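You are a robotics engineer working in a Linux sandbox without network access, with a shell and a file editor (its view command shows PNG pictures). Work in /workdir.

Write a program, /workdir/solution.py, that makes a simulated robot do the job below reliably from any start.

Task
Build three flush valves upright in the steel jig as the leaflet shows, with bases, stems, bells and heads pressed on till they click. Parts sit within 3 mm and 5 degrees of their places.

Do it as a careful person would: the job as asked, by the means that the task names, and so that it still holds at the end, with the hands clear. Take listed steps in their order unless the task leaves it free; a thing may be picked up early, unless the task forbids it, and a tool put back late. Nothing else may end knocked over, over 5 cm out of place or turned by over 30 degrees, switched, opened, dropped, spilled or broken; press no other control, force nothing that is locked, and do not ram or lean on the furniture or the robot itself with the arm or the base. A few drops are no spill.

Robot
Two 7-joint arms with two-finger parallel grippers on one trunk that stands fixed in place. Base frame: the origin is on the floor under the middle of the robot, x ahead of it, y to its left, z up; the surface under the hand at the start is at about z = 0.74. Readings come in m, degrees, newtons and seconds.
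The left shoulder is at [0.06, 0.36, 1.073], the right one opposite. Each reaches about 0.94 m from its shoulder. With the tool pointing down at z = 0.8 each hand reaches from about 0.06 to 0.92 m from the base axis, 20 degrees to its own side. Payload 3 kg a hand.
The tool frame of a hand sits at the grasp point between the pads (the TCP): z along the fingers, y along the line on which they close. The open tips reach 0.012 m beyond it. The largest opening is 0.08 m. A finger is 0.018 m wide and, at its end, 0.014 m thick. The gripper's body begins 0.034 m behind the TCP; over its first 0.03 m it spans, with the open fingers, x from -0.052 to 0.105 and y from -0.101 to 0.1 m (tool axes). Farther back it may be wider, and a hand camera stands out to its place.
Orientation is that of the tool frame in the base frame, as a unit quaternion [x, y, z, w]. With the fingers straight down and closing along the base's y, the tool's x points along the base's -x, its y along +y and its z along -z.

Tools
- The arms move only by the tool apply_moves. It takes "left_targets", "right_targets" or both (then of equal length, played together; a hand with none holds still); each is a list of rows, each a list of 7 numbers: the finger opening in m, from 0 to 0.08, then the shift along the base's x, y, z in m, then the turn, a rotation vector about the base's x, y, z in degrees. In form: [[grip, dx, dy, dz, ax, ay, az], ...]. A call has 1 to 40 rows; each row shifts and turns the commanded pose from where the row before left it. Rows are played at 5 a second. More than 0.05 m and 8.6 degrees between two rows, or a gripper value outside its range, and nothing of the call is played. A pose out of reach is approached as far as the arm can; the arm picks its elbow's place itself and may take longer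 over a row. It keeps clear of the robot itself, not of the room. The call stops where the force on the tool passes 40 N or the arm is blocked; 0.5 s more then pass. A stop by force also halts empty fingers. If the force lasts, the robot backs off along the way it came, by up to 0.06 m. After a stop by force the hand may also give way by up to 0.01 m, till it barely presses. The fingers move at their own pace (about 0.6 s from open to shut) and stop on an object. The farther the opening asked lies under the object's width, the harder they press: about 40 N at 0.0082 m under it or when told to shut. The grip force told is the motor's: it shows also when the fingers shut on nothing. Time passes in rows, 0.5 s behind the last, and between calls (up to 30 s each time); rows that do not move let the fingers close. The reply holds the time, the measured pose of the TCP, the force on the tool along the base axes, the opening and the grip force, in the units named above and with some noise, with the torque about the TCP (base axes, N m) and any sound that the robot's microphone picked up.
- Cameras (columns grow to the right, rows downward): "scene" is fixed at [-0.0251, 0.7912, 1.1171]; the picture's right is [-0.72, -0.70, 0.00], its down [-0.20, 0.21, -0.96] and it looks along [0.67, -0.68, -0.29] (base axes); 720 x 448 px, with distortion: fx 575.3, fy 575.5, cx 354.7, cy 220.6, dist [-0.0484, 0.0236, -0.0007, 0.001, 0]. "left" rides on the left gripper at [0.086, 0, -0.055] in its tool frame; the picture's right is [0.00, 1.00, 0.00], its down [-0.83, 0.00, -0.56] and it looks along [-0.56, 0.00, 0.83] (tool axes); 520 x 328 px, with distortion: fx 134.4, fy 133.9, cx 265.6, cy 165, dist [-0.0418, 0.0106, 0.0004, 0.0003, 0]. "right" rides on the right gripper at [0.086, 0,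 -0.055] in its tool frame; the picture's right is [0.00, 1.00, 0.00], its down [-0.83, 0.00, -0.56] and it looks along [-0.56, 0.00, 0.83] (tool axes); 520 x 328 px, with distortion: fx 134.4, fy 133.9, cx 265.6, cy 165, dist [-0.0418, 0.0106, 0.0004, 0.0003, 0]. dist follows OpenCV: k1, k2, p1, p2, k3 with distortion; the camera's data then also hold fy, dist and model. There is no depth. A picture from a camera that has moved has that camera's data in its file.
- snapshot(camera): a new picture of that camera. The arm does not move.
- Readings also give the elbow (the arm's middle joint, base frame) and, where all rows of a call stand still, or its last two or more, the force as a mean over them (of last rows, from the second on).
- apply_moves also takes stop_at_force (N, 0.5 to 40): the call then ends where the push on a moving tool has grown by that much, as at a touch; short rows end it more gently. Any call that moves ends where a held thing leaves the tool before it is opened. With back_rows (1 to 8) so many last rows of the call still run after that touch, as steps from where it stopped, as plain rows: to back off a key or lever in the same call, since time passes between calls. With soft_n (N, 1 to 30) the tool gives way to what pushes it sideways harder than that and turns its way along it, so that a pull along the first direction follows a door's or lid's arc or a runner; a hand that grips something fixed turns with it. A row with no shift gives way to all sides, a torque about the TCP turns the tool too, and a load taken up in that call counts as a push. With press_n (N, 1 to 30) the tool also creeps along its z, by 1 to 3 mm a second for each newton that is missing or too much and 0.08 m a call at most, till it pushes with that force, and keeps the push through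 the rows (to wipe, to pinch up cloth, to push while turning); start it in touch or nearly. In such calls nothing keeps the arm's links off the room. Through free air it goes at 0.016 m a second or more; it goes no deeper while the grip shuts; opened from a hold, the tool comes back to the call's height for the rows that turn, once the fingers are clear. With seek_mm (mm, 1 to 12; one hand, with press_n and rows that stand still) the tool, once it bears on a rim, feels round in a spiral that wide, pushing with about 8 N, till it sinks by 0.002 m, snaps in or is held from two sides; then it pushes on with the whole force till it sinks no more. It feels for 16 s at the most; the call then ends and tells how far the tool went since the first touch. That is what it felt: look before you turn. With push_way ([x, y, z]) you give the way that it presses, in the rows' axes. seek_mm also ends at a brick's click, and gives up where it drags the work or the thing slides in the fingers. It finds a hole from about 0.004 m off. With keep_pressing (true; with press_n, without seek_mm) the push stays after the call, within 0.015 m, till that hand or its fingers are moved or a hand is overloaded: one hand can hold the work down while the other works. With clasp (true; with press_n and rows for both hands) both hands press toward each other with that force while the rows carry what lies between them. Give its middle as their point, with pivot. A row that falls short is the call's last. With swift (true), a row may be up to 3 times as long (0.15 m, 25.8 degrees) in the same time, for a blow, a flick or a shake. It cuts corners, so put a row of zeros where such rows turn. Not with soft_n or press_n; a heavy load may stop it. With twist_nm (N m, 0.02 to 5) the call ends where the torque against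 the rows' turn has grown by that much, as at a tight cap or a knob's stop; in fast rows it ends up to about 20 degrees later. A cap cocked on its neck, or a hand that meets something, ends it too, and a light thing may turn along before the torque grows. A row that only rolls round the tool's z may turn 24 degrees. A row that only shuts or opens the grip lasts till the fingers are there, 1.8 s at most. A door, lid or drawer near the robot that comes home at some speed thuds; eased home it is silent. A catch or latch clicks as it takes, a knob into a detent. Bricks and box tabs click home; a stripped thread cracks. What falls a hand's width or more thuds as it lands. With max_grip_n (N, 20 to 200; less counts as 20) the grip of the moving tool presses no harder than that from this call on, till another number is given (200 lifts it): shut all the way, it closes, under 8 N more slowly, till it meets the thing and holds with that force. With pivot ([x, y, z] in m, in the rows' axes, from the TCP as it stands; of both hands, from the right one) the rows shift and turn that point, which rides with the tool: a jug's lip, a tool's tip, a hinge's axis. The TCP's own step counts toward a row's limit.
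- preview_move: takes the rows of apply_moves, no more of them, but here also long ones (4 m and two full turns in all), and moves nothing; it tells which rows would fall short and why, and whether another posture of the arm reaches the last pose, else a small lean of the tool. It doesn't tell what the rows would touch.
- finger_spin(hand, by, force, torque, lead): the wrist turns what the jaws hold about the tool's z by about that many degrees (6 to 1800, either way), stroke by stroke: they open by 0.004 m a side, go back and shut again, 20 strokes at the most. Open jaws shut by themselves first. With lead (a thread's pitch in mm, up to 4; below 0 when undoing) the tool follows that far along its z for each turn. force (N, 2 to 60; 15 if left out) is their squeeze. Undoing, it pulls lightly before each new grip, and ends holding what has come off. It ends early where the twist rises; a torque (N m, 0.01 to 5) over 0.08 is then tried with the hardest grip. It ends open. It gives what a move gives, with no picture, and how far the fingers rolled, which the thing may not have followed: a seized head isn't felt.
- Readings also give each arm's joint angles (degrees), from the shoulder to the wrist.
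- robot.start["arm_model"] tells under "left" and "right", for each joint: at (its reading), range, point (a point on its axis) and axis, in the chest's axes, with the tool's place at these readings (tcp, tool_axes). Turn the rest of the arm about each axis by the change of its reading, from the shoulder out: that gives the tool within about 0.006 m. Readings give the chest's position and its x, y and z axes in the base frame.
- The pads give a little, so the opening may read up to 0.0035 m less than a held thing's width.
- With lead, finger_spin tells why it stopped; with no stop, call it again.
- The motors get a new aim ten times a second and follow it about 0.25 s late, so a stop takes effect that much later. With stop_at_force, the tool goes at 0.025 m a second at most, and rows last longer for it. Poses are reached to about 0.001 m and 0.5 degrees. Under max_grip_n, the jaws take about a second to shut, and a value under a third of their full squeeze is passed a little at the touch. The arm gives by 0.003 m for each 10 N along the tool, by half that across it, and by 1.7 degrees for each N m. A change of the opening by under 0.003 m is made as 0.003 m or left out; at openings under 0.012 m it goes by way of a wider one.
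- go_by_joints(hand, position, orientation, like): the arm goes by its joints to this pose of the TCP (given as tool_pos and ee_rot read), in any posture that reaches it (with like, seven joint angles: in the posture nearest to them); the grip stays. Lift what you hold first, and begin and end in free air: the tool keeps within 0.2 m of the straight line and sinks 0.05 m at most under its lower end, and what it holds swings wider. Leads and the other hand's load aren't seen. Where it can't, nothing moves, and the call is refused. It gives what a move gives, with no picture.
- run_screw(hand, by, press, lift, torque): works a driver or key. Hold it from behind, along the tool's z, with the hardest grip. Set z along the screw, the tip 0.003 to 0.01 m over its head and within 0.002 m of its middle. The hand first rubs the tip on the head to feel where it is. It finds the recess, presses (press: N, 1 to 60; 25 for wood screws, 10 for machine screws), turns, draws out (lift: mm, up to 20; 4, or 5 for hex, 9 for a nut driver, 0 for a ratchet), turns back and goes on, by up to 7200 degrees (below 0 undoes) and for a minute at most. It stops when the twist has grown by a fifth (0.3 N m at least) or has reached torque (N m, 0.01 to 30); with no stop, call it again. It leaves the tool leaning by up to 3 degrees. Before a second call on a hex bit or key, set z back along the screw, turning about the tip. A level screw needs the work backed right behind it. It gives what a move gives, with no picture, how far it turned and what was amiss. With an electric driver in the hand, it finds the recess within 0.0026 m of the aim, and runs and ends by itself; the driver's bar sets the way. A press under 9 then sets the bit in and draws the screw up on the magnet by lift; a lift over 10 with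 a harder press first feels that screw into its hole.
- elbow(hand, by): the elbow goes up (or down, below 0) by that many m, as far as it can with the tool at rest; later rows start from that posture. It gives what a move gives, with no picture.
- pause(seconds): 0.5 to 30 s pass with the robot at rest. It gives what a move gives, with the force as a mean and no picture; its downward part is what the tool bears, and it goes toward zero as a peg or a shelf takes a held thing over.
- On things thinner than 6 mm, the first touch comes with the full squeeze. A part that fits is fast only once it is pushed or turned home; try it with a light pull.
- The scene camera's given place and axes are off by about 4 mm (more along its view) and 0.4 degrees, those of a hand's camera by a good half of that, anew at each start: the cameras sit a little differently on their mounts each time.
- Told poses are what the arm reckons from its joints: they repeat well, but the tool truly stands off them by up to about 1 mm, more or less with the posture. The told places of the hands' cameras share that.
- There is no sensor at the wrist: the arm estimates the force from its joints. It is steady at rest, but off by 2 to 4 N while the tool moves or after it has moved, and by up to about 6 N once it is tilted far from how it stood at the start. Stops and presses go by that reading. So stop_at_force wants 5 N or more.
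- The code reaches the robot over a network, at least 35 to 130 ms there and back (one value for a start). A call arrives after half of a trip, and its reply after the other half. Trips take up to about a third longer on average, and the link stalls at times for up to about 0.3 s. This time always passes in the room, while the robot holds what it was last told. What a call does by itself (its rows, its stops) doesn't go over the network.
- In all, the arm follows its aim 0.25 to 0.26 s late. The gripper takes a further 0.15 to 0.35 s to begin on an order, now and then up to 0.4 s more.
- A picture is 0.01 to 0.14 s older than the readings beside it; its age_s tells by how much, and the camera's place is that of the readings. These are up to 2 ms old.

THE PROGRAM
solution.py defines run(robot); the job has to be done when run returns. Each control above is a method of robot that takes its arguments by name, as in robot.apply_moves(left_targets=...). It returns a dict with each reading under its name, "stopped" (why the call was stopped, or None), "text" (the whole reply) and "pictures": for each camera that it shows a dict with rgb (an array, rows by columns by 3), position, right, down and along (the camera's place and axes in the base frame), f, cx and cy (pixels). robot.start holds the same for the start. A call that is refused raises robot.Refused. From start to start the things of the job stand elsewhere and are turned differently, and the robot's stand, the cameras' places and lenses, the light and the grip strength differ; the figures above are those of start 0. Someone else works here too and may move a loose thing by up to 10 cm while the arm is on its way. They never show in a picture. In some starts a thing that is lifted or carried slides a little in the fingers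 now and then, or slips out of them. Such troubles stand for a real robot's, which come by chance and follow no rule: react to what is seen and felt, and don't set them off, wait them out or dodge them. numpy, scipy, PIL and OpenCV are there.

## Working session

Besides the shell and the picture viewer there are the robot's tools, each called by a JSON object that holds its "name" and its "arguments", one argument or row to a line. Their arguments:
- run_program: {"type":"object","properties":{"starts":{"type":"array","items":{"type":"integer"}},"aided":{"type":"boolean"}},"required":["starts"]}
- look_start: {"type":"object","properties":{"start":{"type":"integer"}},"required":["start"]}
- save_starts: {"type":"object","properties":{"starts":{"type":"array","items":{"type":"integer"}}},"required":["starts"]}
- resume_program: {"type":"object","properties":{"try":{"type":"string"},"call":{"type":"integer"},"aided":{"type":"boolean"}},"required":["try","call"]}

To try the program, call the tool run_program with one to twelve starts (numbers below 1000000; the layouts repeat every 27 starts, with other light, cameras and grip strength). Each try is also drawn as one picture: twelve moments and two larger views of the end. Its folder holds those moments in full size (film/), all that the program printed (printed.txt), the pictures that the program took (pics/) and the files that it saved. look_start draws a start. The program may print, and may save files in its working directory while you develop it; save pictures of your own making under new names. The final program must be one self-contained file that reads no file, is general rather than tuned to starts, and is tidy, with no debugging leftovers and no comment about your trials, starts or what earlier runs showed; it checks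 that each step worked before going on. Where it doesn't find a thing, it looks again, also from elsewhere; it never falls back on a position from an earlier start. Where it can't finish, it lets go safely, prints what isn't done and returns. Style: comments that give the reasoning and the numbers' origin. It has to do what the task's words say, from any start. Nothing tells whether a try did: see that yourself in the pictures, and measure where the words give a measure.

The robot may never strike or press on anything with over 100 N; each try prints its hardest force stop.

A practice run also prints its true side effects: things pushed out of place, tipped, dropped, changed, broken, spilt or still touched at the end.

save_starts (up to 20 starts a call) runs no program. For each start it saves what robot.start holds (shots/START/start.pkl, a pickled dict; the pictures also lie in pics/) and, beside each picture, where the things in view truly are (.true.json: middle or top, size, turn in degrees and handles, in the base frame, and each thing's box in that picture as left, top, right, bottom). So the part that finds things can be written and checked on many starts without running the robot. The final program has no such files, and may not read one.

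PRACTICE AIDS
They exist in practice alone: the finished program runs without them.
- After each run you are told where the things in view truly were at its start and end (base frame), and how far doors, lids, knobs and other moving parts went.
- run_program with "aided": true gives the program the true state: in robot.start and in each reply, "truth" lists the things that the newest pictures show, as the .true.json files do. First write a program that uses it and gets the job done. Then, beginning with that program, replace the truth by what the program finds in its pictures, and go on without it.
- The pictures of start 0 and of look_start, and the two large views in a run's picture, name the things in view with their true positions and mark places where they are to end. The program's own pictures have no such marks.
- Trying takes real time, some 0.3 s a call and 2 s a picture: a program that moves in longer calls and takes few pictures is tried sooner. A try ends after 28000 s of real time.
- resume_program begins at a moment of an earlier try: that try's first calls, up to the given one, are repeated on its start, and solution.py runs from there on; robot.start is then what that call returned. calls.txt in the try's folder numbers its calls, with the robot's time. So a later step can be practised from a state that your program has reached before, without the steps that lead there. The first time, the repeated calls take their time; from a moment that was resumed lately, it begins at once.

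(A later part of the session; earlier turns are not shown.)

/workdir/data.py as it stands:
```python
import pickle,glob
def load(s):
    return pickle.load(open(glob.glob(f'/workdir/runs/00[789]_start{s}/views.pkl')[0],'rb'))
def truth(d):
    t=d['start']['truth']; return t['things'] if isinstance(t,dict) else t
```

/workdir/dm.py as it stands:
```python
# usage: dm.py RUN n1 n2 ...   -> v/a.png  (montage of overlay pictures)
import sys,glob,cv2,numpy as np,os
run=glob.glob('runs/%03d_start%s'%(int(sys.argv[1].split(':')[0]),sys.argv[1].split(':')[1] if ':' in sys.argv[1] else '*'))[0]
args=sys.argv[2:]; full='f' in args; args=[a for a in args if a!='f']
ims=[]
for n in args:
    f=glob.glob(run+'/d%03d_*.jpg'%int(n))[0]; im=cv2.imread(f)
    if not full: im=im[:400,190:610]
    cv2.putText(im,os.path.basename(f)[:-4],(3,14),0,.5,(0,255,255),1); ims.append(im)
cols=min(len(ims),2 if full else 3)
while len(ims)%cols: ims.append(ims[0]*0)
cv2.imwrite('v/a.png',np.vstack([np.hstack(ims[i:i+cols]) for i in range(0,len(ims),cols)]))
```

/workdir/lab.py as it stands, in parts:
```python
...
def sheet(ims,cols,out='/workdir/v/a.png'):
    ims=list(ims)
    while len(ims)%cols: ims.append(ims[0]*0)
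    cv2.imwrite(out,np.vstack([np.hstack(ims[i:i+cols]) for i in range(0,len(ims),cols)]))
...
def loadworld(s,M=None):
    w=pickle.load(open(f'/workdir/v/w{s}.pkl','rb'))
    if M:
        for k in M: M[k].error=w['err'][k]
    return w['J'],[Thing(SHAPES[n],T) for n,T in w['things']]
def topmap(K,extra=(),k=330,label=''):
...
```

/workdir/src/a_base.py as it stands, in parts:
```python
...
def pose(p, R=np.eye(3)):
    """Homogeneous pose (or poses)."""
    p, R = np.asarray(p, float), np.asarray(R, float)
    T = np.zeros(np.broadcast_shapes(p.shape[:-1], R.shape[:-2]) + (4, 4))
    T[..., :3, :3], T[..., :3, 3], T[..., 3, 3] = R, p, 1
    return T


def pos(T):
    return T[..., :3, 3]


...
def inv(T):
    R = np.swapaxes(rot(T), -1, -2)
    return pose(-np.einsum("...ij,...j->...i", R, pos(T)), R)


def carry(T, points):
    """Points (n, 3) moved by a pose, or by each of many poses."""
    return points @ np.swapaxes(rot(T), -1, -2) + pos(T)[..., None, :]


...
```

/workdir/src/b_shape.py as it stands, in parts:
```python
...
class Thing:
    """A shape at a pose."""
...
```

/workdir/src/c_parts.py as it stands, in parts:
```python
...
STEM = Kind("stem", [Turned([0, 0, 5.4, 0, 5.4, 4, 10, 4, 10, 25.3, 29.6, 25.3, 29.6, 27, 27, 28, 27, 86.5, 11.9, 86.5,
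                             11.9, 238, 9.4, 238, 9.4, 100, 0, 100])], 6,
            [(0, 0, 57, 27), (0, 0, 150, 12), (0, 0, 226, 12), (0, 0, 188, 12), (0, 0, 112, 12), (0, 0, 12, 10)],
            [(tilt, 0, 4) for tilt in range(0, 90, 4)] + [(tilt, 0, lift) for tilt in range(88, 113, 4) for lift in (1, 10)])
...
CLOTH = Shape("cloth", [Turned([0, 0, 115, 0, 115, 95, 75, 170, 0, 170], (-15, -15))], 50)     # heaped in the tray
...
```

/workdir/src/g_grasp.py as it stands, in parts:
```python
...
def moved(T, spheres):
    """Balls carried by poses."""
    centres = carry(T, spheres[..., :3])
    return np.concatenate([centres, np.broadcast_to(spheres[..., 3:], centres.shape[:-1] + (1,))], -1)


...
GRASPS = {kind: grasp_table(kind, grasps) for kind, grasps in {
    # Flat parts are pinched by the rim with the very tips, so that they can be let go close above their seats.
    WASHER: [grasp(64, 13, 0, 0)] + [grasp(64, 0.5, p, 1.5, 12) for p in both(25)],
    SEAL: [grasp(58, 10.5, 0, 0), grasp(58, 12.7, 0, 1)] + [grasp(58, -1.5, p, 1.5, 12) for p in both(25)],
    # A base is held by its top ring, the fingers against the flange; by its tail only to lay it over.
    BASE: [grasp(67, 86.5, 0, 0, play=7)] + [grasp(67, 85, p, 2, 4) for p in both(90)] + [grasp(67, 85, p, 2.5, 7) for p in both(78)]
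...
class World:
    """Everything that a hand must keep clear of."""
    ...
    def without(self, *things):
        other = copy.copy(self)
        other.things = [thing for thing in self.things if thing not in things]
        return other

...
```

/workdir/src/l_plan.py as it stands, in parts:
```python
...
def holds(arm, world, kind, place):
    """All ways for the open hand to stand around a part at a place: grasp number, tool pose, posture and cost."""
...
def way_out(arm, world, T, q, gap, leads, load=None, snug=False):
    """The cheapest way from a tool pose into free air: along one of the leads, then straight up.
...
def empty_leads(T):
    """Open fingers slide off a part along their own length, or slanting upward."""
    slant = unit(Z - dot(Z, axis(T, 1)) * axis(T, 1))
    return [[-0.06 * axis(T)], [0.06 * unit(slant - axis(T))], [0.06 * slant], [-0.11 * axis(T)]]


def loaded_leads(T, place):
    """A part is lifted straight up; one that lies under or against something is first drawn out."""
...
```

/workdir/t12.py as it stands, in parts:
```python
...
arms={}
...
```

```bash
cd /workdir; grep -v -E "seen|grip|eased" runs/026_start21/log.txt | tail -n +17 | cut -c1-170
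```

```text
189 plan ----- base left cost 0.5 h86 pitch 0 [674.3 229.3 746.3] real 158 s
206 held #15 sup 0.58 [-0.4  0.2  0.2  0.1  0.5  0. ] err[-1.3 -0.1 -0.5] tilt 0 | under 0.70 [-0.2  0.1 -0. ] 
211 above [ 0.3  0.5 55.1] F [-2.4  0.4 -0.2] [] 
214 touch [ 0.2 -0.6  0.4] F [-2.1  0.1  4.9] [] 
218 press [-0.4 -1.5 -0.8] F [-5.4  2.7  5.7] ['heard: snap'] STOP
221 placed #16 sup 0.73 [ 0.8 -0.4 -0.3] tilt 0.1 err[-0.7 -0.  -0.1] tilt 0
221 plan ----- base left cost 0.4 h86 pitch 0 [674.2 326.8 746. ] real 209 s
237 held #19 sup 0.55 [-1.  -0.3 -0.2 -0.1 -0.2  0. ] err[-0.8 -0.5  0. ] tilt 0 | under 0.79 [-0.3  0.1 -0. ] 
242 above [-0.5  0.5 55. ] F [-2.3  0.3 -0.5] [] 
246 touch [-0.5 -0.2  0.7] F [-0.8 -1.9  1.6] [] STOP
250 press [-0.4 -0.2 -0.6] F [-3.7  0.1  2.9] ['heard: snap'] STOP
253 placed #20 sup 0.73 [-0.6 -0.1 -0.4] tilt 0.1 err[-0.1  0.3 -0.2] tilt 0
253 plan ----- base left cost 0.4 h86 pitch 0 [674.2 132.7 746.2] real 253 s
270 held #23 sup 0.53 [-4.   0.2  0.4 -0.1 -1.7 -0. ] err[-0.6 -0.1 -0.8] tilt 1 | under 0.64 [-0.4 -0.5 -0. ] 
274 above [ 0.2  0.3 54.9] F [-3.2 -0.4  1.4] [] 
277 touch [ 0.6 -0.1  0. ] F [-2.6 -2.2  3.3] [] STOP
281 press [ 0.4  0.2 -0.9] F [-2.6 -0.4  3.4] ['heard: snap'] STOP
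284 placed #24 sup 0.68 [ 0.6  0.3 -0.4] tilt 0.4 err[-0.8  0.2 -0.2] tilt 0
284 plan ----- seal left cost 0.6 h10 pitch 0 [568.6 133.3 757.9] real 299 s
302 held #27 sup 0.61 [ 0.6 -0.1 -0.5  0.1 -0.6 -0. ] err[0.2 0.8 0.1] tilt 1 | under 0.60 [ 0.  -0.1 -0. ] err[-0.7 -0.1 -0.1] tilt 0
306 above [ 0.4  0.3 39.8] F [-3.2 -0.7  0.4] [] 
308 touch [ 0.  -0.  30.5] F [-4.  -0.4  1.2] [] STOP
311 placed #28 sup 0.63 [-0.   0.5 -0.1] tilt 0.2 err[ 0.3  0.3 -0.4] tilt 0
311 plan ----- seal left cost 0.4 h10 pitch 0 [568.5 230.3 757.7] real 329 s
330 held #31 sup 0.63 [ 0.7  0.2  0.  -0.  -0.7 -0. ] err[-0.4  0.8  0.3] tilt 0 | under 0.55 [ 0.7  0.1 -0. ] err[ 0.5  0.4 -0.2] tilt 0
334 above [ 0.8 -0.3 40.1] F [-3.  -1.  -0.6] [] 
337 touch [ 0.4 -0.7 29.8] F [-1.8 -0.4  2.7] [] STOP
339 placed #32 sup 0.62 [-0.3  0.5 -0.1] tilt 0.3 err[-0.8  0.9 -0.4] tilt 0
339 plan ----- seal left cost 0.4 h10 pitch 0 [568.5 327.3 757. ] real 367 s
358 held #35 sup 0.62 [-0.4  0.1 -0.5  0.1  1.   0. ] err[-1.   0.1 -0.5] tilt 2 | under 0.63 [-0.1 -0.2  0. ] err[-0.9 -0.  -0.2] tilt 0
362 above [ 0.5 -0.1 40.9] F [-3.7 -0.8 -2. ] [] 
365 touch [-0.4  0.4 30.1] F [-2.6  0.1  1.6] [] STOP
368 placed #36 sup 0.64 [ 0.5  0.8 -0.2] tilt 0.3 err[-0.1  0.  -0.4] tilt 0
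368 plan ----- stem right cost 0.8 h214 pitch 0 [ 680.3 -507.1  747.1] real 403 s
393 held #39 sup 0.47 [0.7 0.2 0.5 0.2 0.7 0. ] err[-0.3  0.9 -1.3] tilt 0 | under 0.45 [-0.1 -0.1 -0. ] err[-0.9  0.1 -0.2] tilt 0
396 above [ 0.1 -0.2 11. ] F [-0.4  0.7  0.4] [] 
398 touch [0.4 0.8 1.4] F [-0.9 -1.5  3.7] [] STOP
403 press [ 1.8  2.5 -0.8] F [-0.1  1.1  3.1] ['heard: snap'] STOP
407 placed #40 sup 0.50 [-0.5 -0.5  0.1] tilt 0.4 err[-0.7 -0.5  0.1] tilt 0
407 plan ----- stem right cost 0.6 h214 pitch 0 [ 681.1 -314.   746.9] real 458 s
427 held #43 sup 0.41 [ 0.1  0.1 -0.3 -0.  -0.1  0. ] err[ 0.1 -0.1 -0.5] tilt 0 | under 0.45 [ 0.4 -0.3  0. ] err[ 0.2 -0.1 -0.2] tilt 0
432 above [ 0.   0.9 11.7] F [ 1.4 -0.3  0.3] [] 
434 touch [-0.1  0.3  1.3] F [0.5 1.  1.6] [] STOP
439 press [ 1.3  1.1 -0.2] F [-0.6 -1.1  5.7] ['heard: snap'] STOP
442 placed #44 sup 0.45 [-0.6  1.1  0.1] tilt 0.3 err[0.  0.7 0.1] tilt 0
442 plan ----- stem right cost 0.8 h72 pitch 75 [ 803.4 -491.6  770.5] real 508 s
463 held #48 sup 0.56 [-1.3  0.2 -1.9 -0.   1.3  0.1] err[-2.1  1.5  1.8] tilt 0 | under 0.62 [-1.1  0.3  0. ] err[-1.8  0.3 -0.1] tilt 0
467 above [-0.3 -0.1 11.2] F [ 0.9 -1.8 -0.7] [] 
469 touch [ 0.5 -0.   3. ] F [ 1.  -3.5  2.8] [] STOP
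472 press [0.9 0.1 1.7] F [ 0.3 -2.   2.5] ['heard: snap'] STOP
475 placed #49 sup 0.48 [1.7 0.5 0. ] tilt 0.9 err[-1.8 -0.8  0. ] tilt 0
475 plan ----- bell left cost 1.1 h75 pitch 89 [ 389.1 -233.4  779.1] real 550 s
503 held #52 sup 0.64 [-0.7 -0.2  0.6 -0.  -0.4  0. ] err[-0.2  0.1  0.7] tilt 1 | under 0.44 [ 0.1 -0.  -0. ] err[-0.6 -0.5  0.1] tilt 0
507 above [ -0.6  -0.7 222.8] F [-3.9 -1.8  5. ] [] 
517 touch [-0.1 -0.6  2.1] F [-3.4 -0.7  6.6] [] STOP
520 press [ 0.4 -0.7  0.9] F [-3.9 -0.5  7.4] ['heard: snap'] STOP
524 placed #53 sup 0.68 [1.2 0.6 0.6] tilt 0.4 err[0.8 0.4 0.8] tilt 0
524 plan ----- bell right cost 1.9 h75 pitch -89 [ 620.1 -527.3  786.7] real 620 s
550 held #56 sup 0.62 [ 0.5  0.   0.9  0.  -0.6  0.1] err[   2.8 -111.4  245.6] tilt 0 | under 0.00 [0. 0. 0.] err[0.  1.7 0.1] tilt 0
554 above [ -0.3  -0.2 223.1] F [ 0.8 -0.1  2.1] [] 
564 touch [ 1.  -0.5  2.4] F [ 1.4 -1.   4.7] [] STOP
568 press [ 3.2 -0.8  0.8] F [3.8 0.7 5.4] ['heard: snap'] STOP
571 placed #57 sup 0.59 [ 3.1 -0.6  0.3] tilt 0.7 err[   0.9 -110.1    0.5] tilt 0
571 plan ----- bell right cost 0.6 h76 pitch 75 [ 467.8 -431.7  785.6] real 690 s
591 held #60 sup 0.47 [-0.6  0.2 -2.3  0.   0.4 -0. ] err[ 0.8 -2.   1.1] tilt 1 | under 0.38 [ 0.  -0.2 -0. ] err[-1.8 -1.1  0. ] tilt 0
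596 above [  0.4  -0.4 223. ] F [-1.5 -1.   0.9] [] 
605 touch [0.9 0.4 7.5] F [ 3.5 -3.2 -0.6] [] STOP
609 press [2.2 0.1 1.1] F [ 3.2 -2.7  3.3] ['heard: snap'] STOP
612 placed #61 sup 0.55 [ 1.  -0.6  0.4] tilt 0.3 err[-0.3 -1.5  0.7] tilt 0
612 plan ----- head right cost 1.1 h17 pitch 0 [ 419.4 -537.7  746.9] real 759 s
635 held #64 sup 0.57 [-0.7  0.   0.2  0.   0.6  0. ] err[134.5 144.4 338.6] tilt 0 | under 0.57 [-0.1  0.  -0. ] err[ 0.2 -0.5  0.1] tilt 0
639 above [ 0.6  0.3 34.7] F [0.  0.8 0.9] [] 
643 touch [ 0.8  1.  15.5] F [-0.3  0.2  1.2] [] STOP
649 press [1.  0.9 0.9] F [0.8 0.7 2.9] ['heard: snap'] STOP
651 placed #65 sup 0.67 [-0.3 -1.  -0.1] tilt 0.6 err[133.4 143.2 280. ] tilt 0
651 plan ----- head right cost 1.4 h17 pitch 0 [ 464.3 -151.6  740.4] real 838 s
675 held #68 sup 0.53 [ 1.   0.2 -0.9  0.1  0.7  0. ] err[-0.2 -0.1  0.6] tilt 1 | under 0.52 [-0.2 -0.1 -0. ] err[-1.1  0.7  0.1] tilt 0
680 above [ 0.  -0.7 33.3] F [-1.2  0.2  0.4] [] 
683 touch [ 0.9 -0.3 15.3] F [0.6 0.6 0.4] [] STOP
689 press [2.1 0.9 0.3] F [-2.3 -0.8 30.9] ['heard: snap'] 
693 placed #69 sup 0.63 [ 0.3 -0.4 -0.3] tilt 0.4 err[-1.4 -0.  -0.2] tilt 1
693 plan ----- head right cost 1.0 h17 pitch -20 [ 420.  -402.8  746.6] real 921 s
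713 held #72 sup 0.52 [-0.3  0.3  1.9  0.2  0.9  0.3] err[-0.5  0.9 -0.9] tilt 1 | under 0.59 [0.3 0.4 0. ] err[0.4 0.5 0. ] tilt 0
718 above [ 0.1  0.3 33.9] F [-0.3 -0.3  0.9] [] 
721 touch [ 0.6  0.4 14.1] F [ 1.5 -0.3  2.3] [] STOP
727 press [ 1.4  1.3 -1.7] F [ 1.5  1.2 32.5] ['heard: snap'] 
731 placed #73 sup 0.63 [ 0.2 -0.3  0.1] tilt 0.0 err[-1.  -0.4  0.1] tilt 1
```

View /workdir/runs/026_start21/film.png

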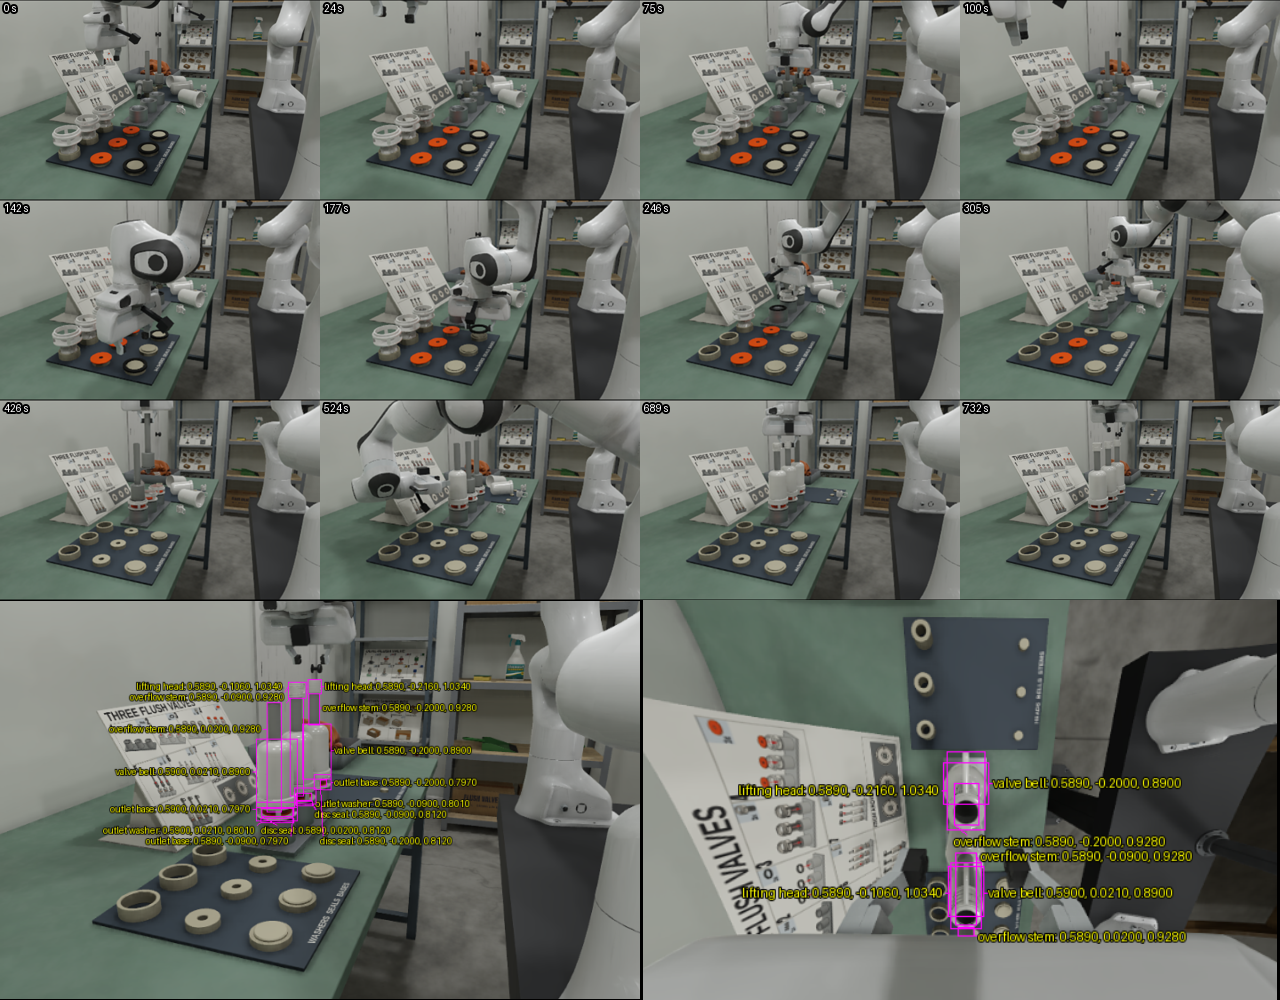

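```bash
cd /workdir
cp solution.py v/sol_026.py; cat lab.py | head -80; cat t12.py
```

```text
import glob,time,pickle,sys
for f in sorted(glob.glob('/workdir/src/*.py')): exec(compile(open(f).read(),f,'exec'))
import data
np.set_printoptions(precision=4,suppress=True,linewidth=200)
def loadviews(s):
    d=data.load(s); M={'left':Mount(2.5,.3),'right':Mount(2.5,.3),'scene':Mount(5,.45)}
    V=[View(c,M[c['hand']],.08) for c in d['views']]
    for v,c in zip(V,d['views']): v.hand=c['hand']
    sc=View(d['start']['pictures']['scene'],M['scene']); sc.hand='scene'
    return d,M,V,sc
def draw(view,things,k=2,crop=None,others=None):
    im=cv2.resize(view.rgb[:,:,::-1],None,fx=k,fy=k,interpolation=cv2.INTER_CUBIC)
    for t in things:
        for v,p,tg in visible_edges(t,[view],things if others is None else others):
            P=carry(t.pose,p);o,s,*_=view.measure(P,tg@rot(t.pose).T,2*MM)
            for u,oo,ss in zip(view.project(P)[1],o,s):
                c=(0,255,0) if abs(oo)<.7 and ss>1.2 else (0,0,255)
                cv2.circle(im,tuple(np.round(((u+.5)*k-.5)*16).astype(int)),int(8*k/2),c,-1,cv2.LINE_AA,4)
    if crop is not None:
        u=(view.project(crop[0][None])[1][0]*k).astype(int);w=crop[1]
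        im=cv2.copyMakeBorder(im,w,w,w,w,cv2.BORDER_CONSTANT);u=np.clip(u,0,[im.shape[1]-2*w,im.shape[0]-2*w]);im=im[u[1]:u[1]+2*w,u[0]:u[0]+2*w]
    return im
def sheet(ims,cols,out='/workdir/v/a.png'):
    ims=list(ims)
    while len(ims)%cols: ims.append(ims[0]*0)
    cv2.imwrite(out,np.vstack([np.hstack(ims[i:i+cols]) for i in range(0,len(ims),cols)]))
def alltruth(d):
    out=[]
    for t in [d['start']['truth']]+[c['truth'] for c in d['views']]:
        t=t['things'] if isinstance(t,dict) else t
        for x in t:
            if not any(x['name']==y['name'] and norm(np.subtract(x['centre'],y['centre']))<.008 for y in out): out.append(x)
    return out
def furnish(d,M,V):
    jig=find_furniture(JIG,d['J'],.02,[0],[V[3],V[14],V[25],V[26]])
    fit([jig],V[14:21]+V[25:],doubt=STANDING,mounts=[M['left'],M['right']],reaches=(6,4,3,2,2));J=pos(jig.pose)
    R,L=V[:16],V[21:27];K=[jig]
    for sh,at,vs in((LEFT_MAT,(-.016,.32,0),L[:4]),(RIGHT_MAT,(-.018,-.32,0),[V[i] for i in(1,4,11,12)]),(LEAFLET,(.165,0,0),[V[i] for i in(3,7,10,13,23,25)]),(TRAY,(.222,-.66,0),[V[i] for i in(5,6,8,9,10,11)])):
        K.append(find_furniture(sh,J+at,.04,[-4,0,4],vs,K))
    return J,K,R,L
SHAPES={k.name:k for k in (*KINDS,JIG,LEFT_MAT,RIGHT_MAT,LEAFLET,TRAY)}
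def loadworld(s,M=None):
    w=pickle.load(open(f'/workdir/v/w{s}.pkl','rb'))
    if M:
        for k in M: M[k].error=w['err'][k]
    return w['J'],[Thing(SHAPES[n],T) for n,T in w['things']]
def topmap(K,extra=(),k=330,label=''):
    im=np.full((int(.86*k),int(.92*k),3),40,np.uint8); J=pos(K[0].pose)
    px=lambda p:np.c_[(J[1]+.2-p[:,1])*k,(J[0]+.52-p[:,0])*k].astype(np.int32)
    for t in sorted(K,key=lambda t:(isinstance(t.shape,Kind),t.middle[2])):
        col={'stem':(0,200,255),'bell':(255,255,255),'head':(255,100,255)}.get(t.shape.name,(110,110,110))
        if t.shape is STEM and t.pose[2,2]>.3: col=(0,0,255)
        if t.shape is BELL and t.pose[2,2]>.8: col=(255,200,100)
        pts=np.concatenate([e[0][None] for p in t.shape.pieces for e in p.edges(.003)]+[np.linspace([0,0,0],[0,0,t.shape.high[2]],60)])
        for u in px(carry(t.pose,pts)): cv2.circle(im,tuple(u),0,col)
    a=np.radians(np.arange(-90,90)); 
    for r in (.8,.89): cv2.polylines(im,[px(np.c_[.06+r*np.cos(a),-.36+r*np.sin(a)])],False,(0,120,0))
    for p,c in extra:
        for u in px(p): cv2.circle(im,tuple(u),0,c)
    cv2.putText(im,label,(2,14),0,.5,(0,255,0)); return im
from lab import *
st=pickle.load(open('shots/0/start.pkl','rb'))
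class A(Chain):
    def bounds(s): return np.array([0,5.,0]),.1
arms={}
for h in ('left','right'):
    t=time.time(); arms[h]=A(st['arm_model'][h],np.array(st['chest position'])); arms[h].side=h; arms[h].home=np.radians([0,-20,0,120,0,50,0])
SEAT={WASHER:58,BASE:15.5,SEAL:69.5,STEM:69,BELL:91,HEAD:279.5}; LIFT={WASHER:7,SEAL:36}
def desc(p):
    T=GRASPS[p.part.shape].pose[p.n]; return '%s%.1f(h%d,%d)'%(p.arm.side[0],p.cost,T[2,3]*1e3,-np.sign(T[2,0]+1e-9)*angle(-Z,axis(T)))
if __name__=='__main__':
  for s in map(int,sys.argv[1:]):
    J,K=loadworld(s); w=World(); w.things+=K+[Thing(CLOTH,K[4].pose)]; w.wall=J[0]+.46; print('==',s,np.round(J[:2],2),end=' ')
    for kind in KINDS:
        loose=[k for k in K if k.shape is kind]; t0=time.time(); print('|',kind.name,end=' ')
        for y in (SOCKETS[::-1] if kind in (WASHER,BASE,SEAL) else SOCKETS):
            seat=K[0].pose@pose(np.array([0,y,SEAT[kind]])*MM,turn(Z,-90)); goal=shifted(seat,LIFT.get(kind,0)*MM*Z); best=None
            for arm in arms.values():
                places=None
                for part in loose:
                    ww=w.without(part); picks=holds(arm,ww,kind,part.pose)
                    if not len(picks.cost): continue
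                    places=places or holds(arm,w.without(*loose),kind,goal)
                    best=plan_move(arm,ww,part,goal,picks,places,best.cost if best else np.inf) or best
            print(desc(best) if best else 'NONE',end=' ')
            part=best.part if best else loose[0]; loose.remove(part); part.pose=seat
        print('%ds'%(time.time()-t0),end=' ',flush=True)
    print()
```

```bash
cd /workdir; export OMP_NUM_THREADS=1 OPENBLAS_NUM_THREADS=1; cat > t13.py <<'E'
from t12 import *
def takeable(arm,w,part):
    ww=w.without(part); p=holds(arm,ww,part.shape,part.pose); tb=GRASPS[part.shape]; ok=[]
    for i in np.argsort(p.cost+tb.cost[p.number])[:60]:
        n,T,q=p.number[i],p.pose[i],p.q[i]
        e=way_out(arm,w,T,q,tb.opening[n],empty_leads(T))
        l=e and way_out(arm,ww,T,q,tb.width[n],loaded_leads(T,part.pose),moved(inv(T)@part.pose,part.shape.skin))
        if l: ok.append(n)
    return len(p.cost),len(ok)
ims=[]
for s in (0,9,13,15,17,20,23,24,26):
    J,K=loadworld(s); w=World(); w.things+=K+[Thing(CLOTH,K[4].pose)]; w.wall=J[0]+.46
    print('==',s,np.round(J[:2],2))
    for part in [k for k in K if k.shape is STEM]:
        a=takeable(arms['right'],w,part)
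        if a[1]<20:
            others=[k for k in K if isinstance(k.shape,Kind) and k is not part]
            print('  foot',np.round(pos(part.pose),3),'top',np.round(carry(part.pose,np.array([[0,0,.238]]))[0],3),'all',a,'alone',takeable(arms['right'],w.without(*others),part),'left',takeable(arms['left'],w,part))
    ims.append(topmap(K,label=str(s),k=420))
sheet(ims,3)
E
time python t13.py
```

```text
== 0 [0.59 0.01]
  foot [ 0.606 -0.249  0.783] top [ 0.824 -0.339  0.753] all (16, 0) alone (206, 60) left (0, 0)
== 9 [ 0.64 -0.14]
  foot [ 0.803 -0.469  0.774] top [ 1.038 -0.434  0.752] all (4, 4) alone (38, 38) left (0, 0)
== 13 [0.69 0.01]
  foot [ 0.865 -0.448  0.773] top [ 1.097 -0.399  0.753] all (2, 2) alone (7, 7) left (0, 0)
== 15 [0.74 0.06]
  foot [ 0.984 -0.345  0.774] top [ 0.773 -0.452  0.75 ] all (10, 10) alone (14, 14) left (0, 0)
  foot [ 0.889 -0.315  0.77 ] top [ 0.977 -0.093  0.76 ] all (0, 0) alone (0, 0) left (0, 0)
== 17 [ 0.74 -0.14]
  foot [ 0.781 -0.656  0.785] top [ 0.958 -0.499  0.756] all (0, 0) alone (22, 22) left (0, 0)
== 20 [ 0.59 -0.14]
  foot [ 0.794 -0.554  0.773] top [ 0.893 -0.338  0.757] all (18, 18) alone (161, 59) left (0, 0)
== 23 [ 0.74 -0.04]
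  foot [ 0.756 -0.523  0.775] top [ 0.993 -0.504  0.752] all (7, 7) alone (7, 7) left (0, 0)
  foot [ 0.946 -0.321  0.742] top [ 1.013 -0.236  0.954] all (0, 0) alone (5, 5) left (0, 0)
== 24 [ 0.69 -0.09]
  foot [ 0.846 -0.447  0.775] top [ 1.056 -0.556  0.752] all (4, 2) alone (20, 20) left (0, 0)
== 26 [0.69 0.01]
  foot [ 0.81  -0.296  0.763] top [ 1.044 -0.292  0.805] all (2, 2) alone (77, 60) left (0, 0)
  foot [ 0.959 -0.439  0.773] top [ 0.91  -0.206  0.756] all (0, 0) alone (4, 4) left (0, 0)
real	0m23.149s
user	0m22.872s
sys	0m0.208s
```

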